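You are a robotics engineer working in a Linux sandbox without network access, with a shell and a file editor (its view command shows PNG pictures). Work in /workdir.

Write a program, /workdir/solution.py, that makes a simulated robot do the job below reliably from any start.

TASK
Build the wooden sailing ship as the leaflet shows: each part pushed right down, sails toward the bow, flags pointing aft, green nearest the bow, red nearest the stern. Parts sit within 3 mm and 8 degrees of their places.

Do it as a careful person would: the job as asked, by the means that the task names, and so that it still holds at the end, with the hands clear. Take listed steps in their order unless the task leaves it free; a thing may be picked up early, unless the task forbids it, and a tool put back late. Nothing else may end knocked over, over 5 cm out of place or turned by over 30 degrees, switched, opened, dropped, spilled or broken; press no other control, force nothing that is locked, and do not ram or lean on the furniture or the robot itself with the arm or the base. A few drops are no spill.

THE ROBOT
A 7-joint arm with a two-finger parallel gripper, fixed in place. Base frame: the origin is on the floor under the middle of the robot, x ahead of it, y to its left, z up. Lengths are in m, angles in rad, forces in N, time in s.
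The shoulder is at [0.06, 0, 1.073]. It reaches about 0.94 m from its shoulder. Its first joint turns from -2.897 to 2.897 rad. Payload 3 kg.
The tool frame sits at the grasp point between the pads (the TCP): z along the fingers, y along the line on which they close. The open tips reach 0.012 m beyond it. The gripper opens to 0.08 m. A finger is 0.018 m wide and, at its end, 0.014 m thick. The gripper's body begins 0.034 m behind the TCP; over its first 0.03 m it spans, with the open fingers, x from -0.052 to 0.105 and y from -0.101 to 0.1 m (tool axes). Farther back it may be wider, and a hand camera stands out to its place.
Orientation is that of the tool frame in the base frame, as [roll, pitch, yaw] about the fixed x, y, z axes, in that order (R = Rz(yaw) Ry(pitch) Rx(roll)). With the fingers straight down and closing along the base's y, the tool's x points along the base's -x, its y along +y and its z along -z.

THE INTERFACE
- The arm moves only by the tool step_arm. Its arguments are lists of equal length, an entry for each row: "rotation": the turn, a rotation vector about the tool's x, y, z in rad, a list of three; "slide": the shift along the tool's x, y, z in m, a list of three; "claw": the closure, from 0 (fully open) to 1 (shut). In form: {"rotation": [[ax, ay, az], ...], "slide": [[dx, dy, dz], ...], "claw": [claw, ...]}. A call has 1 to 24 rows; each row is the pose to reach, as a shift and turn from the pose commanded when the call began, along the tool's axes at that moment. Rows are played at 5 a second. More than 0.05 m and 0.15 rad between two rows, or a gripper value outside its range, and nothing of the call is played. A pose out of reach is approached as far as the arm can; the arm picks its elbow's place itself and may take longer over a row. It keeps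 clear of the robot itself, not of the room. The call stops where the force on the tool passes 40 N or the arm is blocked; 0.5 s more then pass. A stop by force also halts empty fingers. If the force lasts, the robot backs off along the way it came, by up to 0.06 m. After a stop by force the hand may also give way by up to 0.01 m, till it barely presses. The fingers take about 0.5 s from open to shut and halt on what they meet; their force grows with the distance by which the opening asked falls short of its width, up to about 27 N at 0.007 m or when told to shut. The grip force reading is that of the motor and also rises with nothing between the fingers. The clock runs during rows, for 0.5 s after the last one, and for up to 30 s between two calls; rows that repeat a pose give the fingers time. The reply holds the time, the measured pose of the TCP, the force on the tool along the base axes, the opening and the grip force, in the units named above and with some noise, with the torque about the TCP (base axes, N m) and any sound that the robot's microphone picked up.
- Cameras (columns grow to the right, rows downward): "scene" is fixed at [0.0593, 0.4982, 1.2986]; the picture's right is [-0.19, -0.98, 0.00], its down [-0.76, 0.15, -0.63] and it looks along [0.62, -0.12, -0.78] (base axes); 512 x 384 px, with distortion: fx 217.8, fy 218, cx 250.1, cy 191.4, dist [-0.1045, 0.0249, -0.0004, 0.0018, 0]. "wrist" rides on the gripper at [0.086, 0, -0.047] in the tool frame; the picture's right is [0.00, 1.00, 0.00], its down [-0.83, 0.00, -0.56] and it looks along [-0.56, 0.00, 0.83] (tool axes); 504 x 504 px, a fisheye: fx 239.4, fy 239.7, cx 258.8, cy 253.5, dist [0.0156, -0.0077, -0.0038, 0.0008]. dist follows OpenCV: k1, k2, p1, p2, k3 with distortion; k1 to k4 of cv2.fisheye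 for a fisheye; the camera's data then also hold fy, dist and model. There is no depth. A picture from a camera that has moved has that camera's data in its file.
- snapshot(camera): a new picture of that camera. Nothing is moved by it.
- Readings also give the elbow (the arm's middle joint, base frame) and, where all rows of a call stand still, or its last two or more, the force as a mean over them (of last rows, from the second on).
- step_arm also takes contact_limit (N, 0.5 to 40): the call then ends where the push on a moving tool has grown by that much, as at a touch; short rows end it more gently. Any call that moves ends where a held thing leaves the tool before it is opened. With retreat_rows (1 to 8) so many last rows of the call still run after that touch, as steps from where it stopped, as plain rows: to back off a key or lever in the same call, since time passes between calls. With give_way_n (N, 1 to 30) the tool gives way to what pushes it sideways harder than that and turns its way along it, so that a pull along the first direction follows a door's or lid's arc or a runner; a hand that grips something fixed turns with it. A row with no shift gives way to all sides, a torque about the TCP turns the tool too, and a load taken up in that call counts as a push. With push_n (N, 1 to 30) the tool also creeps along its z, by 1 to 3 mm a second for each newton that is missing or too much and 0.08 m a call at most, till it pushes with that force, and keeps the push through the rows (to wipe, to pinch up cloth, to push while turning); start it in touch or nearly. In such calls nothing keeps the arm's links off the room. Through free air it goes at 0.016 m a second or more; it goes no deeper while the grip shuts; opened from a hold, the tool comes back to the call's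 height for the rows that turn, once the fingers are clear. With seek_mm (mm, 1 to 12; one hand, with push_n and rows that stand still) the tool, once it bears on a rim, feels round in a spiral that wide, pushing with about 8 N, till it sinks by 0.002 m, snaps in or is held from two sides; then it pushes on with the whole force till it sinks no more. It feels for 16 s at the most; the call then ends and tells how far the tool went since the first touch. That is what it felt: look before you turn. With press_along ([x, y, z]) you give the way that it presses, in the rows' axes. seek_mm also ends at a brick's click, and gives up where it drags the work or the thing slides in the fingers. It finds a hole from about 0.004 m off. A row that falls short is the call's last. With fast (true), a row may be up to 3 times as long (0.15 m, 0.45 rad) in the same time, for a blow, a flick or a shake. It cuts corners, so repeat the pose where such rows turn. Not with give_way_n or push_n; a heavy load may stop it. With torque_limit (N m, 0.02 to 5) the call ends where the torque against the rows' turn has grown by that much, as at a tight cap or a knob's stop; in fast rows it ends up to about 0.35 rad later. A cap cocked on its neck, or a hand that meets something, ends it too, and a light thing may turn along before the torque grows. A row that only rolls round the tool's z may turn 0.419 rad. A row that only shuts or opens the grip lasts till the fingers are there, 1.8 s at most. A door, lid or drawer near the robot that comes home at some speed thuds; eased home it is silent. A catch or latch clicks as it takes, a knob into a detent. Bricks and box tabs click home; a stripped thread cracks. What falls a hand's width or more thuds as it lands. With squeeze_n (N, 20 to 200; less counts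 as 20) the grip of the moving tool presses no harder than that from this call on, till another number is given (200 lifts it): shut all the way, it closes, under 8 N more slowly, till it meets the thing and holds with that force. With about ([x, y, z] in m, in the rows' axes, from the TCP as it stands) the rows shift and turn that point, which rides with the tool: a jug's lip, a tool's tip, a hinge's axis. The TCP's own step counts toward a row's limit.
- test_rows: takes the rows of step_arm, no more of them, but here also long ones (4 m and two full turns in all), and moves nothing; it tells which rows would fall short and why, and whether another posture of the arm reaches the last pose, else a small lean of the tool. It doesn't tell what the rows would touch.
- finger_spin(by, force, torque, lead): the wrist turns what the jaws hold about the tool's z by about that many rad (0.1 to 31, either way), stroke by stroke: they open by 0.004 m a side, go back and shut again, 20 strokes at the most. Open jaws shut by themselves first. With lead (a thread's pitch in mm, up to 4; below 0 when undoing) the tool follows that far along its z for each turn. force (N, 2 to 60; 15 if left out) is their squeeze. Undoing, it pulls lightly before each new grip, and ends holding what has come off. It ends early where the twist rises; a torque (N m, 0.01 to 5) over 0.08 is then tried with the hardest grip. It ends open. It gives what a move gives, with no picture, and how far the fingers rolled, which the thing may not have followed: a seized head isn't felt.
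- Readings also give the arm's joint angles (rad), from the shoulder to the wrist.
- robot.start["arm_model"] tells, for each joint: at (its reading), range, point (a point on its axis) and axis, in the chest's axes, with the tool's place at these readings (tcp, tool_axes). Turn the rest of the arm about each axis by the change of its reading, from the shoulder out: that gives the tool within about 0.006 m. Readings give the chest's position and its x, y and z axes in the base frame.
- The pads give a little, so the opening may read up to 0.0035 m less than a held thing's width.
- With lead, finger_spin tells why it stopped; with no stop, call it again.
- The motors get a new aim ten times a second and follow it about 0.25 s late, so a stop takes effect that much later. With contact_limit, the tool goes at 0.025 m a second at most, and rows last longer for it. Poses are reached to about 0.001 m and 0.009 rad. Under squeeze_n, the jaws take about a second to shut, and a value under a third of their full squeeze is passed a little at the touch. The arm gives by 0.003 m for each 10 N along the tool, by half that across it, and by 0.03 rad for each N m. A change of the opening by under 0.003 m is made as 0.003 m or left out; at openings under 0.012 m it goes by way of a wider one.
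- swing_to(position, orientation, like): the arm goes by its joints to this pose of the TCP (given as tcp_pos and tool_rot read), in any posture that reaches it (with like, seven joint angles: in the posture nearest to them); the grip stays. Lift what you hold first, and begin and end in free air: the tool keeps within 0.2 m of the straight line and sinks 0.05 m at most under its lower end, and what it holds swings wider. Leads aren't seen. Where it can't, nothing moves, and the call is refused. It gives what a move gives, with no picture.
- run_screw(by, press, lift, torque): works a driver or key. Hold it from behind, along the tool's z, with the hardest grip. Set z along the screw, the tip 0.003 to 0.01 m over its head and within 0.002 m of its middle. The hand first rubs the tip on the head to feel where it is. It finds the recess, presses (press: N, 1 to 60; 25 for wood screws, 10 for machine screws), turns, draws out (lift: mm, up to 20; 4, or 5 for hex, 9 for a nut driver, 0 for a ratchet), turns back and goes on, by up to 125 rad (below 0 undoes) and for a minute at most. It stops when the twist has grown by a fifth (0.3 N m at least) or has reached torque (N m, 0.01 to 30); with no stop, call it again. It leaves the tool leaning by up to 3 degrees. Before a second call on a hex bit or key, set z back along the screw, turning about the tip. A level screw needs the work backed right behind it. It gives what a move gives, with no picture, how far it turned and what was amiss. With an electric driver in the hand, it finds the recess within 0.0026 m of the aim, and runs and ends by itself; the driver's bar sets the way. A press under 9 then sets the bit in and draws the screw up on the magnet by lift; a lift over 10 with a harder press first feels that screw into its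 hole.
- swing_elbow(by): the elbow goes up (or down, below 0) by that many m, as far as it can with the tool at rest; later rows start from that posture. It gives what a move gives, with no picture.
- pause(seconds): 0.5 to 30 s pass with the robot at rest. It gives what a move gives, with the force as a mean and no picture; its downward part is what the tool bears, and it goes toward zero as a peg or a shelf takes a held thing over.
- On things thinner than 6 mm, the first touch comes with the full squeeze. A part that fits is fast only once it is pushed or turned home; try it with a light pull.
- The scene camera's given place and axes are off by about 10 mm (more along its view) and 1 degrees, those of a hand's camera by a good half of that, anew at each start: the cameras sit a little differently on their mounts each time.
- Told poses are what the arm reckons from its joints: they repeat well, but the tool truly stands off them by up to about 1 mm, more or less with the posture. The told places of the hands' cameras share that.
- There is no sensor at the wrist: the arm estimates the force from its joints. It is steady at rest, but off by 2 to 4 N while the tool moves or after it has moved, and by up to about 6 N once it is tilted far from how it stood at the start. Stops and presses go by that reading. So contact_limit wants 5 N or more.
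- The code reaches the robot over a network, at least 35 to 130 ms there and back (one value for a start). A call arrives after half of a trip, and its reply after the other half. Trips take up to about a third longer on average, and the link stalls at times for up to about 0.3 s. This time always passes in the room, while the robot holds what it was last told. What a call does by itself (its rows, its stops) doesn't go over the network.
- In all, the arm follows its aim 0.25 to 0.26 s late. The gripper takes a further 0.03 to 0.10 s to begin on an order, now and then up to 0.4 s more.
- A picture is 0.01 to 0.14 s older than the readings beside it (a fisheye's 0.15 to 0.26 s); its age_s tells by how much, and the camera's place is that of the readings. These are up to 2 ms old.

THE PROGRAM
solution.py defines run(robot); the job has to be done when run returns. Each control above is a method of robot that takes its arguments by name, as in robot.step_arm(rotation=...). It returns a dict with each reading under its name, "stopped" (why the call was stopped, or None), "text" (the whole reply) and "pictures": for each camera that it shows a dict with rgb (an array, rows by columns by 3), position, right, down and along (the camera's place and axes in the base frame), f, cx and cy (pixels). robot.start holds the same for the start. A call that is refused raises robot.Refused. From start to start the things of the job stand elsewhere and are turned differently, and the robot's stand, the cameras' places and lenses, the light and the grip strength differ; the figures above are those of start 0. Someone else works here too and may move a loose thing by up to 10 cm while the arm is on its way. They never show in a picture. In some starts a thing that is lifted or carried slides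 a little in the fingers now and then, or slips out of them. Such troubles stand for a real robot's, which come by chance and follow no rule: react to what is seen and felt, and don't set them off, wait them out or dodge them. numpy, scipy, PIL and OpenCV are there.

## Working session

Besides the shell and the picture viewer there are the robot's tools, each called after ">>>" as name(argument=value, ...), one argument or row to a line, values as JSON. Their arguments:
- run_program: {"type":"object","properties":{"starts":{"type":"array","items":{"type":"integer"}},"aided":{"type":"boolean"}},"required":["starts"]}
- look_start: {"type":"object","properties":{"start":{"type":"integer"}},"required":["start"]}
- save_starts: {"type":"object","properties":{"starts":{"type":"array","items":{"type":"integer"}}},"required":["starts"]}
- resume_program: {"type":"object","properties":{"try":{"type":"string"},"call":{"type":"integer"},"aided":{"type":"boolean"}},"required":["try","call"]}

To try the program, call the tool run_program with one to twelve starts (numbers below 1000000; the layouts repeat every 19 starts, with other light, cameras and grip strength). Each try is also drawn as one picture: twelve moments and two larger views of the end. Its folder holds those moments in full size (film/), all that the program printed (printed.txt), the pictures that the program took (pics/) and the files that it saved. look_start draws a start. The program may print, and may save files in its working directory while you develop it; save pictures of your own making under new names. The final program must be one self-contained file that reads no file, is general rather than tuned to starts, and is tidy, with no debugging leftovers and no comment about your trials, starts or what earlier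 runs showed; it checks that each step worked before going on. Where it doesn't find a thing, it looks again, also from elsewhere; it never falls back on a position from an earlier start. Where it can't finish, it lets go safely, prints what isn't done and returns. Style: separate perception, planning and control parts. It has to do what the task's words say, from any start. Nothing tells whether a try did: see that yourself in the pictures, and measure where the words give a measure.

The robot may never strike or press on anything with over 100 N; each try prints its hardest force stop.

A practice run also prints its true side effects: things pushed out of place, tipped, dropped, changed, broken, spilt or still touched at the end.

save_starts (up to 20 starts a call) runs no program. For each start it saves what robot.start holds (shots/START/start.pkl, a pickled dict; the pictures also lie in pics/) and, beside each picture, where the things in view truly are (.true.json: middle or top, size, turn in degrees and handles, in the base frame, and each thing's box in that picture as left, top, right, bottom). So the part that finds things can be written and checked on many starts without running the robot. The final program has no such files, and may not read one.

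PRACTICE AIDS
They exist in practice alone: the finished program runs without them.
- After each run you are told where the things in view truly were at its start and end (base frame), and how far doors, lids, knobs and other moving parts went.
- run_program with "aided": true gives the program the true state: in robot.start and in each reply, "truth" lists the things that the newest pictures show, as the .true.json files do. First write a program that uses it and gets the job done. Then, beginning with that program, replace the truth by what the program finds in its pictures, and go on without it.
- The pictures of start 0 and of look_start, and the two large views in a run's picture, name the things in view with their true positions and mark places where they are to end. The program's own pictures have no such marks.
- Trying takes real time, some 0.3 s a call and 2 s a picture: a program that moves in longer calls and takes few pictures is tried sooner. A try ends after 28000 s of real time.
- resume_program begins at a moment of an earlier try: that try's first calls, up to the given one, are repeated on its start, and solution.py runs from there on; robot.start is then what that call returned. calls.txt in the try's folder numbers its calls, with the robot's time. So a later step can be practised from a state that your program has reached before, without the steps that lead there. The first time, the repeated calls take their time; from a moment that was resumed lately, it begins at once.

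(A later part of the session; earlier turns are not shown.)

```bash
cd /workdir && cat src/h_plan.py; cat dev/common.py dev/data.py dev/t_plan.py dev/why.py dev/both.sh
```

```text
# =============================================================================
# Planning: keeping clear of things
# =============================================================================

class Scene:
    """What is known of the things on the bench."""

    def __init__(self, bench, hull):
        self.bench, self.hull = bench, hull
        self.fixtures, self.loose, self.seated = [], [], {}
        self.clutter = np.zeros((0, 3))

    @property
    def ship(self):
        return [self.hull, *self.seated.values()]

    @property
    def things(self):
        return self.ship + self.fixtures + self.loose

    def move_ship(self, hull_pose):
        change = hull_pose @ inverse(self.hull.pose)
        for thing in self.ship:
            thing.pose = change @ thing.pose

    def obstacles(self, without=(), more=()):
        return Obstacles([thing for thing in self.things + list(more) if thing not in without], self.clutter)


class Obstacles:
    """Points on everything that the robot has to keep clear of."""

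    CELL, CORNER = 5 * MM, np.array([-1.0, -1.0])

    def __init__(self, bodies, clutter):
        self.points = np.concatenate([apply(body.pose, body.shape.rough) for body in bodies] + [clutter]).astype(np.float32)

    def near(self, point, radius):
        return self.points[np.sum(np.square(self.points[:, :2] - point[:2]), 1) < radius ** 2]

    def cells(self, points):
        return tuple(np.moveaxis(((points[..., :2] - self.CORNER) / self.CELL).astype(int).clip(0, 499), -1, 0))

    def tree(self):
        return cKDTree(self.points)

    def heights(self):
        heights = np.full((500, 500), BENCH_Z, np.float32)
        np.maximum.at(heights, self.cells(self.points), self.points[:, 2])
        return heights

    def skyline(self):
        """The height above which it is safe to travel."""
        return cv2.dilate(self.heights, cv2.getStructuringElement(cv2.MORPH_ELLIPSE, (11, 11))) + 0.022

    def needed_lift(self, tools, links, load=None):
        """How far each of the tool's poses has to be raised to be above the skyline; load is given in the tool's frame."""
        points = HAND_OUTLINE if load is None else np.r_[HAND_OUTLINE, apply(load.pose, load.shape.rough[::5])]
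        ring = np.array([LINK_RADIUS * share * level(angle) - LINK_RADIUS * np.sqrt(1 - share ** 2) * EZ
                         for share in (0.45, 0.95) for angle in np.arange(0, 360, 30) * DEG])
        points = np.concatenate([spread_over(tools, points), (links[:, :, None] + ring).reshape(len(links), -1, 3)], 1)
        return np.maximum((self.skyline[self.cells(points)] - points[..., 2]).max(1), 0)


LINK_RADIUS = 0.065
HAND_OUTLINE = np.concatenate([PALM.rough[PALM.rough[:, 2] > -0.11][::2], PALM.corners,
                               np.mgrid[-10:11:20, -54:55:18, 10:11].reshape(3, -1).T * MM])
RISE = np.array([0, 8, 18, 30, 48, 72, 100, 135, 175, 220]) * MM
BACK_OFF = 30 * MM


def room_share(shape, points, least, plenty):
    """1 where the points stay plenty away from the shape, falling to 0 where they come as near as least."""
    for axis in (2, 0, 1):
        points = points[np.abs(points[:, axis] - shape.middle[axis]) < shape.size[axis] / 2 + plenty]
    return min(1, (shape.clearance(points).min() - least) / (plenty - least)) if len(points) else 1


def hand_room(points, width, shifts, own=False):
    """The share of room that the hand keeps from points in the tool's frame, when it is shifted in these ways."""
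    least = 1
    for shift in shifts:
        moved = points - shift.astype(np.float32)
        jaws = moved[np.abs(moved[:, 0]) < 17 * MM]
        outside = np.abs(jaws[:, 1]) - width / 2
        jaws[:, 1] = outside - (PAD_GAP if own else outside.clip(0, PAD_GAP))
        least = min(least, room_share(FINGER, jaws, *((1.2 * MM, 2.5 * MM) if own else (1.8 * MM, 4.5 * MM))),
                    room_share(PALM, moved, *((3 * MM, 6 * MM) if own else (4 * MM, 14 * MM))))
        if least <= 0:
            break
    return least


class Stance:
    """How the hand stands at a part. It comes and goes along way, and straight up from there."""

    def __init__(self, grasp, tool, joints, way, cost):
        self.grasp, self.tool, self.joints, self.way, self.cost = grasp, tool, joints, way, cost


class Site:
    """The stances at a part, for each of the grasps with the part at each of the poses; they are worked out on demand."""

    def __init__(self, kin, kind, poses, grasps, obstacles):
        self.kin, self.kind, self.grasps, self.obstacles = kin, kind, grasps, obstacles
        self.tools = np.array(poses)[:, None] @ grasps.poses
        self.bounds = posture_cost(self.tools, grasps.widths)
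        self.points = [obstacles.near(apply(at, kind.shape.middle), 0.24 + kind.shape.radius) for at in poses]
        self.stances = {}

    def costs(self, picks):
        """The costs of the stances for these grasps, a row for each of the part's poses."""
        keys = list(itertools.product(range(len(self.tools)), picks))
        self.work_out([key for key in keys if key not in self.stances and np.isfinite(self.bounds[key])])
        return np.reshape([self.stances[key].cost if self.stances.get(key) else np.inf for key in keys], (len(self.tools), -1))

    def stance(self, k):
        """The best stance for a grasp, or None."""
        return self.stances.get((self.costs([k]).argmin(), k))

    def work_out(self, keys):
        self.stances.update(dict.fromkeys(keys))
        free = [(key, room, way) for key in keys for room, way in [self.hand_way(*key)] if room > 0]
        if not free:
            return
        tools = np.array([self.tools[key] for key, _, _ in free])
        joints, reached = self.kin.solve(tools)
        raised, reached_too = self.kin.solve(tools + 0.06 * np.outer((0, 0, 1, 0), (0, 0, 0, 1)), joints, steps=8)
        strains = np.maximum(self.kin.strain(joints), self.kin.strain(raised))
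        link_rooms = (self.obstacles.tree.query(self.kin.links(joints), distance_upper_bound=0.12)[0].min(1) - LINK_RADIUS - 0.005) / 0.03
        for n, (key, room, way) in enumerate(free):
            if reached[n] and reached_too[n] and link_rooms[n] > 0:
                cost = self.bounds[key] + strains[n] + 2.5 * (1 - min(room, link_rooms[n])) ** 2
                self.stances[key] = Stance(self.grasps.only([key[1]]), tools[n], joints[n], way, cost)

    def hand_way(self, place, k):
        """The share of room that the hand has as it comes and goes, and the way that it takes."""
        tool, width, points = self.tools[place, k], self.grasps.widths[k], self.points[place]
        up = tool[2, :3]
        points = apply(inverse(tool).astype(np.float32), points[points[:, 2] > hand_bottom(tool, width) - 0.02])
        room = hand_room(points, width, np.outer(RISE, up))
        if room > 0 and up[2] > -0.999:
            own = apply(inverse(self.grasps.poses[k]), self.kind.shape.rough)
            if hand_room(own, width, np.outer(RISE[1:6], up), True) < 0.3:
                shifts = np.r_[np.outer((0.3, 0.65), -BACK_OFF * EZ), np.outer(RISE, up) - BACK_OFF * EZ]
                return min(room, hand_room(points, width, shifts), hand_room(own, width, shifts[2:8], True)), -BACK_OFF * tool[:3, 2]
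        return room, np.zeros(3)


def cheapest(bounds, costs, limit=np.inf):
    """The index with the least cost, and that cost. bounds are lower bounds, by which most costs need not be worked out."""
    best, order, size = None, np.argsort(bounds), 12
    while len(order := order[bounds[order] < limit - 0.05]):
        values = costs(order[:size], limit)
        if values.min() < limit:
            best, limit = order[values.argmin()], values.min()
        order, size = order[size:], min(2 * size, 300)
    return best, limit


# =============================================================================
# Planning: moves
# =============================================================================

class Planner:
    def __init__(self, kin, scene):
        self.kin, self.scene = kin, scene

    def seat_poses(self, seat):
        """The poses that the part may have in the seat; it stands as the part below it does."""
        if seat.base not in self.scene.seated:
            return [self.scene.hull.pose @ T for T in seat.poses]
        base = self.scene.seated[seat.base].pose
        base = max((base @ pose(turn(EZ * angle * DEG)) for angle in (0, *QUARTERS)), key=lambda T: T[:3, 0] @ self.scene.hull.pose[:3, 0])
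        return [base @ shifted(T, -seat.base.place) for T in seat.poses]

    def as_seated(self, seats):
        return [Thing(seat.kind, self.seat_poses(seat)[0]) for seat in seats if seat not in self.scene.seated]

    def seat_site(self, seat, grasps, without=()):
        return Site(self.kin, seat.kind, self.seat_poses(seat), grasps, self.scene.obstacles(without))

    def pick_site(self, thing, without=(), more=(), rough=None):
        obstacles = self.scene.obstacles([thing, *without], more)
        if rough is not None:
            return Site(self.kin, thing.kind, [thing.pose], rough, obstacles)
        return Site(self.kin, thing.kind, [squared(thing.kind, thing.pose)], grasps_of(thing.kind), obstacles)

    def covering(self, thing):
        """The loose parts that lie over this one."""
        def lies_over(other):
            points = apply(other.pose, other.shape.rough)
            points = points[thing.clearance(points) > 1.5 * MM]
            return thing.hides(thing.middle - 5 * EZ, points).sum() > 2

        return [other for other in neighbours(thing, self.scene.loose, 0.0) if lies_over(other)]

    def best_pick(self, site, onward=0.0, then=None, limit=np.inf):
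        """The best stance to take a part in, and the whole cost with what follows: a cost for each grasp, or a site."""
        def costs(picks, limit):
            values = given[picks] + site.costs(picks).min(0)
            if then is not None:
                hopeful = values + following[picks] < limit
                values[hopeful] += then.costs(picks[hopeful]).min(0)
                values[~hopeful] = np.inf
            return values

        given, following = site.grasps.costs + onward, 0 if then is None else then.bounds.min(0)
        k, cost = cheapest(given + site.bounds.min(0) + following, costs, limit)
        return (None, np.inf) if k is None else (site.stance(k), cost)
import pickle,glob,sys,time,json
sys.path.insert(0,'/workdir/dev')
for f in ['a_geom','b_shape','b2_parts','b3_kinds','c_cam','d_fit','e_find','e2_room','f_kin','g_grasp','h_plan']:
    if glob.glob(f'/workdir/src/{f}.py'): exec(compile(open(f'/workdir/src/{f}.py').read(),f'/workdir/src/{f}.py','exec'))
import view as vw
CAM=pose(Rotation.from_matrix(np.array([[0,1,0],[-0.8275,0,-0.5615],[-0.5615,0,0.8275]]).T).as_matrix(),(0.086,0,-0.047))
def loadv(run,start):
    d=pickle.load(open(f'/workdir/runs/{run:03d}_start{start}/views.pkl','rb')); out=[]
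    for x in d['views']:
        v=View(x['pic'],x['tool'],x['opening']); v.tag=x['tag']; v.truth=x.get('truth'); v.joints=x['joints']; out.append(v)
    return out
def loadp(run):
    out=[]
    for p in vw.pics(run)[1:]:
        v=View(p,None,0.08); v.tool=v.told@inverse(CAM); out.append(v)
    return out
def truths(V):
    seen={}
    for v in V:
        for t in v.truth or []: seen[(t['name'],tuple(t['centre']))]=t
    return list(seen.values())
def ortho(v,T,w,h,res):
    a,b=np.meshgrid((np.arange(int(w/res))+.5)*res-w/2,h/2-(np.arange(int(h/res))+.5)*res)
    uv=v.project(apply(T,np.stack([a,b,0*a],-1))).astype(np.float32)
    return cv2.remap(v.rgb,uv,None,cv2.INTER_CUBIC)
def crop(v,c,size,n,pts=(),up=EZ):
    """pinhole crop looking at c; pts: list of (points,color)"""
    e=v.camera[:3,3]; a=unit(c-e); r=unit(np.cross(a,up if abs(a@up)<0.995 else v.camera[:3,1])); u=np.cross(r,a)
    im=vw.bright(ortho(v,pose(np.array([r,u,-a]).T,c),size,size,size/n*0.9999)).copy(); D=np.linalg.norm(c-e)
    for P,col in pts:
        Q=P-e; k=D/(Q@a)*n/size
        for x,y in zip(Q@r*k+n/2-.5,-(Q@u)*k+n/2-.5):
            if abs(x)<1e4 and abs(y)<1e4: cv2.circle(im,(int(x*16),int(y*16)),12,col,-1,cv2.LINE_AA,4)
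    return im
def overlay(v,bodies,c,size,n,col=(0,0,255)):
    return crop(v,c,size,n,[(apply(b.pose,visible_edges(v,b,bodies)[0]),col) for b in bodies])
def shape_fit(make,par,free,items,reaches=(4,3,2,2,1.5),mount=False,spread=None,lam=1.0):
    """items: list of [pose, views, others]; refines par[free] and poses"""
    for reach in reaches:
        sh=make(par); D=[]
        for k in free:
            p2=dict(par); p2[k]+=1e-3; s2=make(p2)
            D.append((s2.edge_points-sh.edge_points)/1e-3 if s2.edge_points.shape==sh.edge_points.shape else 0*sh.edge_points)
        D=np.array(D).reshape(len(free),-1,3) if free else np.zeros((0,len(sh.edge_points),3)); tree=cKDTree(sh.edge_points); n=len(free)+6*len(items)+6
        sp=spread if spread is not None else [.01]*3+[.2]*3
        A=np.diag([lam]*len(free)+list(1/np.square(sp))*len(items)+([1e4]*3+[1e3]*3 if mount else [1e16]*6)); b=np.zeros(n); st=[0,0,0]
        bodies=[Body(sh,it[0]) for it in items]
        for i,(B,it) in enumerate(zip(bodies,items)):
            for v in it[1]:
                m=EdgeMatch(v,B,it[2],reach)
                if not len(m.points): continue
                w,g,o,wt=m.terms(reach*0.6); idx=tree.query(m.points)[1]
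                J=np.zeros((len(w),n)); J[:,:len(free)]=np.einsum('knc,nc->nk',D[:,idx],g@B.pose[:3,:3])
                J[:,len(free)+6*i:len(free)+6*i+6]=twist_jacobian(w,g,B.middle); cam=v.camera
                J[:,-6:]=-twist_jacobian(apply(inverse(cam),w),g@cam[:3,:3],0)
                A+=(J.T*wt)@J; b+=(J.T*wt)@o; st[0]+=(wt*o*o).sum(); st[1]+=wt.sum(); st[2]+=m.weight.sum()
        x=np.linalg.solve(A,b)
        for k,d in zip(free,x): par[k]+=d
        for i,(B,it) in enumerate(zip(bodies,items)): it[0]=nudged(B.pose,x[len(free)+6*i:len(free)+6*i+6],B.middle)
        View.mount_error=View.mount_error@pose(turn(x[-3:]),x[-6:-3])
    sd=np.sqrt(np.diag(np.linalg.inv(A)))
    print('rms %.2f support %.2f'%(np.sqrt(st[0]/st[1]),st[1]/st[2]),' '.join('%s=%.2f(%.2f)'%(k,par[k],s) for k,s in zip(free,sd)))
def show(T): return str((T[:3,3]*1e3).round(2))+' '+str((Rotation.from_matrix(T[:3,:3]).as_euler('xyz')/DEG).round(2))
def tagged(V,t): return [v for v in V if v.tag==t]
def grid(im,T0,res,step=0.01,w=None):
    h,w=im.shape[:2]; im=im.copy()
    for k in range(-60,61):
        x=int(w/2+(k*step-T0[0])/res); y=int(h/2-(k*step-T0[1])/res)
        if 0<=x<w: cv2.line(im,(x,0),(x,h),(0,0,255) if k else (255,0,0),1); cv2.putText(im,str(int(round(k*step*1000))),(x+2,10),0,0.35,(0,0,0))
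        if 0<=y<h: cv2.line(im,(0,y),(w,y),(0,0,255) if k else (255,0,0),1); cv2.putText(im,str(int(round(k*step*1000))),(2,y-2),0,0.35,(0,0,0))
    return im
def og(v,T,c,w,h,res,step=0.01):
    im=vw.bright(ortho(v,T@pose(None,(*c,0)),w,h,res)); return cv2.addWeighted(im,0.75,grid(im,c,res,step),0.25,0)
def upright_at(x,y,yaw,z=0.74): return pose(turn(EZ*yaw*DEG),(x,y,z))
XZ=pose(np.array([EX,EZ,-EY]).T); YZ=pose(np.array([EY,EZ,EX]).T)
from common import *
import os
RUN={3:(8,3),9:(8,9)}
for s in (19,20,21,23,24,25,26,27,29): RUN[s%19]=(11,s)
for s in range(30,38): RUN[s%19]=(12,s)
HULLS=HULL.shape
def hull_truth(V):
    h=[t for t in truths(V) if t['name']=='ship hull'][0]
    return upright_at(*h['centre'][:2],h['yaw'])@pose(None,(-0.024,0,0))
def layout(k):
    V=loadv(*RUN[k]); f='/workdir/dev/sets.pkl'
    D=pickle.load(open(f,'rb')) if os.path.exists(f) else {}
    if k not in D:
        View.mount_error=np.eye(4); h=Body(HULLS,hull_truth(V)); s=calibrate(h,tagged(V,'calib'))
        D[k]=(View.mount_error,h.pose,s); pickle.dump(D,open(f,'wb'))
    View.mount_error=D[k][0]
    return V,Body(HULLS,D[k][1]),D[k][2]
def mosaic(V,h,w=1.15,d=0.62,res=0.0015,z=0.755):
    c=h.pose[:3,3]; ang=np.round(heading(c)/DEG/45)*45*DEG; n=level(ang); t=np.cross(n,EZ)
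    a,b=np.meshgrid(np.arange(-w/2,w/2,res),np.arange(0.22,0.22-d,-res))
    P=(c*[1,1,0]+z*EZ+a[...,None]*t+b[...,None]*n).reshape(-1,3)
    best=np.full(len(P),9.); out=np.zeros((len(P),3),np.uint8)
    for v in V:
        dist=np.linalg.norm((P-v.camera[:3,3])[:,:2],axis=1); i=np.flatnonzero((dist<best)&(dist<0.4)); i=i[v.shows(P[i])]
        out[i]=sample(v.rgb,v.project(P[i])); best[i]=dist[i]
    return out.reshape(*a.shape,3)
SH={'ship cabin':cabin_shape(),'lifeboat':boat_shape(),'ship helm':helm_shape(),'model cannon':cannon_shape(),'short mast':mast_shape(112),'long mast':mast_shape(132),
 'topmast':topmast_shape(),'large sail':sail_shape(63.8,55,61.8,38.2),'small sail':sail_shape(47.8,40.3,45.4,29.3),'red flag':flag_shape(RED),'green flag':flag_shape(GREEN),'yellow flag':flag_shape(YELLOW)}
def true_bodies(V):
    out=[]
    for t in truths(V):
        if t['name'] in SH:
            sh=SH[t['name']]; tilt={43:-43,51:-51,90:90,180:180,0:0}.get(t['tilt'])
            if tilt is None: continue
            R=turn(EZ*t['yaw']*DEG)@turn(EY*tilt*DEG)
            b=Body(sh,pose(R,np.array(t['centre'])-R@sh.middle)); b.name=t['name']; b.tilt=t['tilt']
            if all(np.linalg.norm(b.middle-o.middle)>0.005 for o in out): out.append(b)
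    return out
def nearest(V,p,n):
    V=[v for v in V if v.shows(p[None])[0]]
    return sorted(V,key=lambda v:np.linalg.norm(v.camera[:3,3]-p))[:n]
def bench_corner(h):
    c=h.pose[:3,3]; ang=np.round(heading(c)/DEG/45)*45*DEG
    return pose(turn(EZ*(ang-np.pi/2)),c*[1,1,0]+0.74*EZ)@pose(None,(-0.65,-0.4,0))
EDGE={}
def edge_of(k):
    r,s=RUN[k]; w=open(f'/workdir/runs/{r:03d}_start{s}/printed.txt').read().split()
    if 'edge' in w: i=w.index('edge'); return float(w[i+1])*DEG,float(w[i+2])
def corner_of(k,h):
    ang,off=edge_of(k); R=turn(EZ*(ang-np.pi/2)); s0=(h.pose[:3,3]@R)[0]
    return pose(R,R@(s0-0.62,off-0.02,0.74))
def label(T,t):
    m=t.middle; x=min(T,key=lambda x:np.linalg.norm(m-x['centre'])); d=np.linalg.norm(m-x['centre'])
    return (x['name']+':%.0f'%(d*1e3)) if d<0.02 else '%.2f,%.2f'%tuple(m[:2])
def room(k):
    V=loadv(*RUN[k]); m,h,b,l=pickle.load(open('/workdir/dev/room.pkl','rb'))[k]; View.mount_error=m
    return V,Thing(HULL,h),b,Thing(LEAFLET,l)
KN={x.name:x for x in RACKS+PARTS}
def volume_of(k,V,h,b,L,fresh=False):
    f=f'/workdir/tmp/vol_{k}.npz'; x=apply(inverse(b),h.pose[:3,3])[0]; c=b@pose(None,(x-0.62,-0.066,0)); S=tagged(V,'survey')+tagged(V,'calib')
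    if os.path.exists(f) and not fresh:
        vol=Volume.__new__(Volume); d=np.load(f); vol.evidence=d['e']; vol.frame=d['f']; vol.unframe=np.linalg.inv(vol.frame); vol.counts=np.array(vol.evidence.shape[1:])
    else:
        vol=Volume(b,(x-0.66,-0.066,0),(x+0.66,0.59,0.15),S,[h]); vol.erase(h); vol.erase(L); np.savez_compressed(f,e=vol.evidence,f=vol.frame)
    return vol
def found(k): return [Thing(KN[n],p) for n,p,m in pickle.load(open(f'/workdir/tmp/found_{k}.pkl','rb'))]
import sys; sys.path.insert(0,'/workdir/dev')
from data import *
def scene_of(k):
    m,h,b,l=pickle.load(open('/workdir/dev/room.pkl','rb'))[k]
    sc=Scene(b,Thing(HULL,h)); F=found(k); sc.fixtures=[Thing(LEAFLET,l)]+[f for f in F if f.kind in RACKS]; sc.loose=[f for f in F if f.kind in PARTS]
    sc.clutter=pickle.load(open(f'/workdir/tmp/clutter_{k}.pkl','rb'))
    r,s=RUN[k]; st=pickle.load(open(f'/workdir/runs/{r:03d}_start{s}/views.pkl','rb'))['start']
    return sc,Planner(Kinematics(st),sc)
def desc(f): return '%s a%d r%d'%(f.kind.name,np.degrees(np.arctan2(-f.pose[2,0],f.pose[2,2])),np.degrees(np.arcsin(f.pose[2,1])))
if __name__=='__main__':
  for k in eval(sys.argv[1]):
    sc,P=scene_of(k); t=time.time(); out=[]
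    for step in leaflet_steps():
        for seat in step:
            sites=P.seat_sites(seat,grasps_of(seat.kind)); best=(None,np.inf,None)
            T=[f for f in sc.loose if f.kind is seat.kind]
            for f in T:
                st,c=P.direct_pick(P.pick_site(f),sites,best[1])
                if c<=best[1]: best=(st,c,f)
            st,c,f=best
            if f is not None:
                if c>2.5:
                    pc=P.best_pick(P.pick_site(f))[1]; pc2=P.best_pick(P.pick_site(f,sc.loose))[1]
                    s0=P.best_pick(P.pick_site(f,sc.loose+list(sc.seated.values())))[1]
                    fin=min(P.best_pick(s)[1] for s in sites)
                    out.append('%s c%.1f pick %.1f/%.1f/%.1f seat %.1f'%(desc(f),c,pc,pc2,s0,fin))
                if P.covering(f): out.append(desc(f)+' covered')
                sc.loose.remove(f)
            sc.seated[seat]=Thing(seat.kind,P.seat_poses(seat)[0])
    print(k,'t%.0f'%(time.time()-t),out,flush=True)
import sys; sys.path.insert(0,'/workdir/dev')
import t_plan
from t_plan import *
def why(P,f,without=(),rough=None):
    sc=P.scene; site=P.pick_site(f,without,rough=rough); c=site.grasps.costs+site.bounds[0]; o=np.argsort(c); o=o[np.isfinite(c[o])]
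    o=o[::max(1,len(o)//300)]; J,OK=P.kin.solve(site.tools[0,o]) if len(o) else ([],[]); R=collections.Counter(); best={}
    B=[(t.kind.name,apply(t.pose,t.shape.rough)) for t in sc.things if t is not f and t not in without]+[('clutter',sc.clutter)]
    B=[(n,p[np.linalg.norm(p-f.middle,axis=1)<0.3]) for n,p in B]; B=[(n,p) for n,p in B if len(p)]
    for k,j,ok in zip(o,J,OK):
        l=P.kin.links(j[None])[0]
        if not ok: R['ik']+=1; continue
        T=site.tools[0,k]; w=site.grasps.widths[k]; why=[]
        for n,p in B:
            q=apply(inverse(T),p).astype(np.float32)
            if hand_room(q,w,np.outer(RISE,T[2,:3]))<=0:
                pal=min(PALM.clearance(q-r*T[2,:3]).min() for r in RISE)
                why.append(n+(':palm' if pal<0.004 else ':finger')); best[why[-1]]=max(best.get(why[-1],-1),round(float(pal)*1e3))
            if np.linalg.norm(p[::5,None]-l,axis=2).min()<LINK_RADIUS+0.005: why.append(n+':link')
        R[','.join(sorted(set(why))) or ('ok' if site.stance(k) else 'own/way')]+=1
    l=inverse(sc.hull.pose)@f.pose
    return '%s at %s yaw %d r%.2f n%d %s'%(desc(f),(l[:2,3]*1e3).round(),heading(l[:3,1])/DEG-90,np.linalg.norm(f.middle[:2]-[.06,0]),len(o),R.most_common(3))
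if __name__=='__main__':
  for k in eval(sys.argv[1]):
    sc,P=scene_of(k)
    for f in sc.loose:
        if f.pose[2,2]>0.99 and abs(f.lowest-.74)<.004: f.pose=upright(f.pose)
    for f in sc.loose:
        if not P.best_pick(P.pick_site(f,sc.loose))[0]:
            t=time.time(); g=rough_grasps(f); t1=time.time()-t; st,c=P.best_pick(P.pick_site(f,sc.loose,rough=g)); c2=P.best_pick(P.pick_site(f,rough=g))[1]
            if st and c<2.5: pass
            elif st: print(k,desc(f),'c %.1f/%.1f g%.1f n%d t%.1f %.1f'%(c,c2,st.grasp.costs[0],len(g),t1,time.time()-t),'axis',st.grasp.poses[0,:3,1].round(2),'tilt %d'%(np.arccos(-st.tool[2,2])/DEG),flush=True)
            else: print(k,'FAIL',why(P,f,sc.loose,g),flush=True)
#!/bin/bash
export OMP_NUM_THREADS=1 OPENBLAS_NUM_THREADS=1 MALLOC_TRIM_THRESHOLD_=1000000000 MALLOC_MMAP_THRESHOLD_=1000000000
s=$1; shift
python $s "range(0,19,2)" "$@" > /workdir/tmp/o1 2>&1 & python $s "range(1,19,2)" "$@" > /workdir/tmp/o2 2>&1; wait; cat /workdir/tmp/o1 /workdir/tmp/o2
```

```bash
cd /workdir && cat dev/e2.py dev/e3.py dev/e5.py dev/view.py; ls runs; ls runs/010_start3; head -30 runs/010_start3/calls.txt
```

```text
class Arm:
    def __init__(self, robot):
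        self.robot, self.kin = robot, Kinematics(robot.start)
        self.note(robot.start); self.aim=self.tool; self.claw=0.0; self.views=[]
    def note(self,r):
        self.reply=r
        self.tool=pose(Rotation.from_euler('xyz',r['tool_rot']).as_matrix(),r['tcp_pos'])
        self.joints=np.array(r['joint angles']); self.opening=r['gripper_width']; self.force=np.array(r['force'])
        if 'truth' in r: self.truth=r['truth']
        return r
    def play(self,poses,**kw):
        for k in range(0,len(poses),24):
            rel=[inverse(self.aim)@T for T in poses[k:k+24]]
            r=self.note(self.robot.step_arm(rotation=[turn_vector(T[:3,:3]).tolist() for T in rel],slide=[T[:3,3].tolist() for T in rel],claw=[self.claw]*len(rel),**kw))
            self.aim=poses[k:k+24][-1]
            d,a=gap(self.aim,self.tool)
            if r['stopped'] or (d>0.006 or a>0.04):
                print('SHORT',round(d,4),round(a,3),r['stopped'],self.joints)
                if r['stopped'] or k+24>=len(poses): self.aim=self.tool; return False
        return True
    def line(self,T,step=0.045,hold=0,**kw):
        d,a=gap(self.aim,T); n=int(max(d/step,a/0.14))+1
        return self.play([between(self.aim,T,(k+1)/n) for k in range(n)]+[T]*hold,**kw)
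    def go(self,T,hold=2,zmin=0):
        q,ok=self.kin.solve([T])
        if not ok[0]: print('no ik'); return False
        s=np.linspace(0,1,80)[:,None]
        P=self.kin.forward(self.joints+(q[0]-self.joints)*s)[0]
        for i in range(80):
            P[i,2,3]=max(P[i,2,3],min(self.aim[2,3],T[2,3]))
        P[-1]=T; rows=[]; last=self.aim
        for i in range(1,80):
            if i==79: rows.append(T); break
            d,a=gap(last,P[i+1])
            if d>0.047 or a>0.142: rows.append(P[i]); last=P[i]
        return self.play(rows+[T]*hold)
    def look(self,tag=None):
        r=self.robot.snapshot(camera='wrist'); self.truth=r.get('truth')
        self.views.append(dict(pic=r['pictures']['wrist'],tool=self.tool,opening=self.opening,tag=tag,joints=self.joints,truth=r.get('truth')))
        return View(r['pictures']['wrist'],self.tool,self.opening)
    def save(self):
        import pickle
        pickle.dump(dict(views=self.views,start={k:v for k,v in self.robot.start.items()}),open('views.pkl','wb'))
CAM=pose(Rotation.from_matrix(np.array([[0,1,0],[-0.8275,0,-0.5615],[-0.5615,0,0.8275]]).T).as_matrix(),(0.086,0,-0.047))
def tool_at(cam,yaw,tilt):
    R=turn(EZ*yaw)@turn(-EY*tilt)@TOOL_DOWN
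    return pose(R,np.array(cam)-R@CAM[:3,3])
def aimed(t,yaw,elev,d):
    al=level(yaw)*np.cos(elev)-EZ*np.sin(elev)
    return tool_at(np.array(t)-al*d,yaw,55.84*DEG-elev)
def find_edge(views):
    res=0.01; xs=np.arange(-0.5,1.1,res); ys=np.arange(-0.7,1.1,res)
    G=np.stack(list(np.meshgrid(xs,ys,indexing='ij'))+[np.full((len(xs),len(ys)),0.74)],-1)
    best=None
    ang=np.arange(-60,121,1.0)*DEG; off=np.arange(0.2,0.7,0.005); al=np.linspace(-.45,.45,46)
    n=np.stack([np.cos(ang),np.sin(ang),0*ang],-1); t=np.cross(EZ,n)
    P=n[:,None,None]*off[None,:,None,None]+t[:,None,None]*al[None,None,:,None]+0.74*EZ
    S=0
    for v in views:
        g=v.rgb.min(2).astype(np.float32); g=np.minimum(g/np.percentile(g,90),0.6)
        b=sample(g,v.project(P)).mean(-1)
        S=S+b[:,4:]-b[:,:-4]
    i,j=np.unravel_index(S.argmax(),S.shape)
    return ang[i],off[j+2]
def run(robot):
    a=Arm(robot); V=[]
    az=heading(a.tool[:3,3]); azs=[0,40,80] if az<40*DEG else [80,40,0]
    for z in azs:
        a.go(tool_at(level(z*DEG)*0.42+EZ*1.13,z*DEG,-12*DEG)); V.append(a.look('over'))
    ang,off=find_edge(V); print('edge',ang/DEG,off)
    n=level(ang); t=np.cross(EZ,n)
    hull=[x for v in a.views for x in (v['truth'] or []) if x['name']=='ship hull'][0]
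    hc=np.array(hull['centre']); s0=hc@t; print('hull',s0,hc@n-off)
    side=1 if a.tool[:3,3]@t>s0 else -1
    for depth,z,tilt in [(-0.04,0.97,0),(0.11,1.02,-10),(0.26,1.02,-10)]:
        for s in np.linspace(0.48,-0.48,7)*side:
            c=n*(off+depth)+t*(s+s0); r=c-[0.06,0,0]; c=c-unit(r)*max(0,np.linalg.norm(r)-0.68)
            yaw=ang+np.clip(heading(c)-ang,-0.5,0.5)*0.5
            if a.go(tool_at(c+EZ*z,yaw,tilt*DEG)): a.look('survey')
        side=-side
    ax=level(hull['yaw']*DEG)
    for k,(yaw,el,s) in enumerate([(-90,65,-0.05),(-45,75,0),(0,56,-0.05),(0,80,0.02),(45,75,-0.1),(90,65,-0.03),(135,60,-0.03),(180,55,-0.03)]):
        if a.go(aimed(hc+ax*s+EZ*0.025,ang+yaw*DEG,el*DEG,0.19)): a.look('calib')
    a.save()
def upright(x,y,yaw,z=0.74): return pose(turn(EZ*yaw*DEG),(x,y,z))
def show(T): return str((T[:3,3]*1e3).round(1))+str((turn_vector(T[:3,:3])/DEG).round(1))
def run(robot):
    np.set_printoptions(suppress=True)
    a=Arm(robot); a.mounts=[]
    hull=Body(hull_shape(),upright(0.6476,0.1789,-90.15)); C=[]
    for yaw,el,s in [(-90,65,-0.03),(0,56,-0.03),(0,80,0.05),(90,65,-0.05),(180,55,0)]:
        a.go(aimed(apply(hull.pose,[s,0,0.07]),yaw*DEG,el*DEG,0.19)); C.append(a.look('calib'))
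    print(calibrate(hull,C),show(View.mount_error))
    M=CAM@pose(); M[:3,3]=np.mean([(inverse(v.tool)@v.told)[:3,3] for v in C],0)
    def look(tag):
        v=a.look(tag); v.tool=v.told@inverse(M); v.hand=fingers_at(v.tool,v.opening)+[Body(PALM_FRONT,v.tool)]; return v
    def P(x,y,yaw,z=0.74,off=(0,0,0)): return upright(x,y,yaw,z)@pose(None,np.array(off)*MM)
    def S(x,y,z,yaw=0): return pose(turn(EZ*yaw*DEG),np.array([x,y,z])*MM)
    jobs=[('cabin',cabin_shape(),P(.465,.342,171),S(-154,0,70),(0,0,22),0,58,8),
      ('boat',boat_shape(),P(.569,.372,81),S(-48,0,70),(0,0,13),0,22,8),
      ('helm',helm_shape(),P(.438,.036,-22),S(-142,0,100),(0,0,13),90,16,8),
      ('cannon',cannon_shape(),P(.541,.16,44,off=(0,5,0)),S(52,-24,70),(0,0,13),90,16,8),
      ('mast',mast_shape(112),P(.629,.492,-90,.747),S(100,0,56),(0,0,99),0,8,14),
      ('sail',sail_shape(63.8,55,61.8,38.2),P(.504,.4346,-90,.7989),S(100,0,142),(-5,0,6),0,18,26),
      ('topmast',topmast_shape(),P(.562,.227,-132),S(100,0,154),(0,0,75),0,8,14),
      ('ssail',sail_shape(47.8,40.3,45.4,29.3),P(.509,-.14,-93,.7889,(-3.5,0,0)),S(100,0,216),(-5,0,6),0,18,25),
      ('flag',flag_shape(RED),P(.463,.123,145,off=(9.8,0,0)),S(100,0,228),(0,0,13),0,15,13)]
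    placed=[]; SAFE=1.03
    for name,shape,T0,seat,g,gy,w,depth in jobs:
        b=Body(shape,T0); best=None
        for flip in (0,180):
            G=pose(turn(EZ*(gy+flip)*DEG)@TOOL_DOWN,np.array(g)*MM)
            q,ok=a.kin.solve([T0@G,hull.pose@seat@G]); c=np.abs(q[:,6]+0.8).max()+10*(~ok).sum()
            if best is None or c<best[0]: best=c,G
        G=best[1]; W=T0@G; a.claw=0
        vs=[]
        for dyaw in (35,-35):
            a.go(pose(turn(EZ*dyaw*DEG)@W[:3,:3],[*W[:2,3],max(W[2,3]+0.06,0.9)]) ,0); vs.append(look(name))
        a.line(shifted(W,EZ*0.06),hold=1); vs.append(look(name))
        flat=[.005,.005,.0005,.005,.005,.2]
        s=fit(b,vs,reaches=(8,5,3,2),spread=flat); W=b.pose@G
        a.claw=1-min(80,w+16)/80; a.line(shifted(W,EZ*0.02)); a.line(W,step=0.01,hold=1); v=look(name); s2=fit(b,vs+[v],reaches=(2,2),spread=flat)
        H0=inverse(v.tool)@b.pose
        a.claw=1; a.play([a.aim]*4); f0=a.force; o=a.opening
        a.line(shifted(a.aim,EZ*0.03),step=0.01); a.line(pose(a.aim[:3,:3],[*a.aim[:2,3],SAFE]),hold=1)
        v=look(name+'_held'); h=Body(shape,v.tool@H0); s3=fit(h,[v],spread=[.001,.001,.001,.02,.02,.02],axes=v.tool[:3,:3]); H=inverse(v.tool)@h.pose
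        print(name,'fit %.2f %.2f %.2f'%(s,s2,s3),'open',o,a.opening,a.reply['gripper_force'],f0,'planned',show(H0@G),'held',show(H@G))
        goal=hull.pose@seat@inverse(H)
        a.go(pose(goal[:3,:3],[*goal[:2,3],SAFE]),0); a.line(shifted(goal,EZ*(depth+35)*MM),hold=1); v1=look(name+'_place')
        a.line(shifted(goal,EZ*(depth+4)*MM),step=0.02,hold=2); v=look(name+'_place')
        h.pose=v.tool@H; s3=fit(h,[v],spread=[.001,.001,.001,.02,.02,.02],axes=v.tool[:3,:3]); H2=inverse(v.tool)@h.pose
        old=hull.pose; s=fit(hull,[v],placed+[h],spread=[.003,.003,.001,.003,.003,.02])
        print('   hull %.2f'%s,show(inverse(old)@hull.pose),'held %.2f'%s3,show(H2@G))
        goal=hull.pose@seat@inverse(H2); off=v.tool@inverse(a.tool)
        want=shifted(goal,EZ*(depth+4)*MM)
        for k in range(2):
            cur=off@a.tool; a.play([want@inverse(cur)@a.aim]*2)
        def rep(tag): print('   ',tag,show(inverse(hull.pose@seat)@off@a.tool@H2),a.force,a.reply['stopped'],a.reply['text'].split('\n')[0] if 'sound' not in a.reply['text'] else [l for l in a.reply['text'].split('\n') if 'sound' in l])
        rep('above')
        a.line(shifted(a.aim,-EZ*(depth+5)*MM),step=0.004,contact_limit=8); rep('8N')
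        a.line(shifted(a.aim,-EZ*8*MM),step=0.002,contact_limit=12); rep('+12N')
        a.play([a.aim]*6,push_n=25); rep('push')
        if name=='cabin': print(a.reply['text'])
        a.aim=a.tool; a.claw=1-min(80,w+10)/80; a.play([a.aim]*3); a.line(shifted(a.aim,EZ*0.05),step=0.02,hold=1); v=look(name+'_done')
        fit(hull,[v],placed,spread=[.003,.003,.001,.003,.003,.02]); b.pose=hull.pose@seat; s=fit(b,[v],placed,spread=[.001,.001,.003,.02,.02,.05]); print('    done %.2f'%s,show(inverse(hull.pose@seat)@b.pose),show(hull.pose))
        placed.append(b); a.line(pose(a.aim[:3,:3],[*a.aim[:2,3],SAFE]))
    a.save()
import numpy as np, cv2, json, glob
def load(f):
    d=json.load(open(f[:-4]+'.json')); d={k:(np.array(v) if isinstance(v,list) else v) for k,v in d.items()}
    d['rgb']=cv2.imread(f)[:,:,::-1].copy(); return d
def pics(run,cam='wrist'):
    g=glob.glob(f'/workdir/runs/{run:03d}_*')[0]
    return [load(f) for f in sorted(glob.glob(f'{g}/pics/*_{cam}.png'),key=lambda s:int(s.split('/')[-1].split('_')[0]))]
def proj(c,P):
    Q=(np.asarray(P,float)-c['position'])@np.array([c['right'],c['down'],c['along']]).T
    k=c['dist']
    if c['model']=='fisheye':
        r=np.hypot(Q[...,0],Q[...,1])+1e-12; t=np.arctan2(r,Q[...,2]); t2=t*t
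        s=t*(1+t2*(k[0]+t2*(k[1]+t2*(k[2]+t2*k[3]))))/r
        x,y=Q[...,0]*s,Q[...,1]*s
    else:
        x0,y0=Q[...,0]/Q[...,2],Q[...,1]/Q[...,2]; r2=x0*x0+y0*y0; s=1+r2*(k[0]+r2*(k[1]+r2*k[4]))
        x=x0*s+2*k[2]*x0*y0+k[3]*(r2+2*x0*x0); y=y0*s+k[2]*(r2+2*y0*y0)+2*k[3]*x0*y0
    return np.stack([c['f']*x+c['cx'],c['fy']*y+c['cy']],-1)
def plane(c,o,u,v,w,h,res):
    a,b=np.meshgrid((np.arange(int(w/res))+.5)*res-w/2,(np.arange(int(h/res))+.5)*res-h/2)
    uv=proj(c,np.asarray(o)+a[...,None]*np.asarray(u)+b[...,None]*np.asarray(v)).astype(np.float32)
    return cv2.remap(c['rgb'],uv[...,0],uv[...,1],cv2.INTER_CUBIC)
def facing(c,t,w,h,n,up=(0,0,1)):
    a=np.asarray(t)-c['position']; a/=np.linalg.norm(a); r=np.cross(a,up); r/=np.linalg.norm(r)
    return plane(c,t,r,np.cross(a,r),w,h,w/n)
def bright(im,g=None):
    g=g or 235/np.percentile(im,97); return np.clip(255*(im*g/255.)**0.8,0,255).astype(np.uint8)
def sheet(ims,cols,f='/workdir/tmp/a.png'):
    H=max(i.shape[0] for i in ims); W=max(i.shape[1] for i in ims); rows=-(-len(ims)//cols)
    o=np.zeros((rows*H,cols*W,3),np.uint8)
    for k,i in enumerate(ims): o[k//cols*H:k//cols*H+i.shape[0],k%cols*W:k%cols*W+i.shape[1]]=i
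    cv2.imwrite(f,o[:,:,::-1])
002_start6
003_start6
004_start6
005_start6
007_start0
007_start3
008_start3
008_start9
009_start6
010_start3
011_start19
011_start20
011_start21
011_start23
011_start24
011_start25
011_start26
011_start27
011_start29
012_start30
012_start31
012_start32
012_start33
012_start34
012_start35
012_start36
012_start37
calls.txt
film
film.png
pics
printed.txt
solution.py
views.pkl
1 3.7 s step_arm
2 3.8 s snapshot
3 7.2 s step_arm
4 7.3 s snapshot
5 9.2 s step_arm
6 9.2 s snapshot
7 12.7 s step_arm
8 12.8 s snapshot
9 16.3 s step_arm
10 16.3 s snapshot
11 21.9 s step_arm
12 21.9 s snapshot
13 24.4 s step_arm
14 24.4 s snapshot
15 26.2 s step_arm
16 26.3 s snapshot
17 27.6 s step_arm
18 29.0 s step_arm
19 29.1 s snapshot
20 30.7 s step_arm
21 32.1 s step_arm
22 34.0 s step_arm
23 34.1 s snapshot
24 37.7 s step_arm
25 39.3 s step_arm
26 39.4 s snapshot
27 40.7 s step_arm
28 40.8 s snapshot
29 41.9 s step_arm
30 42.8 s step_arm
```

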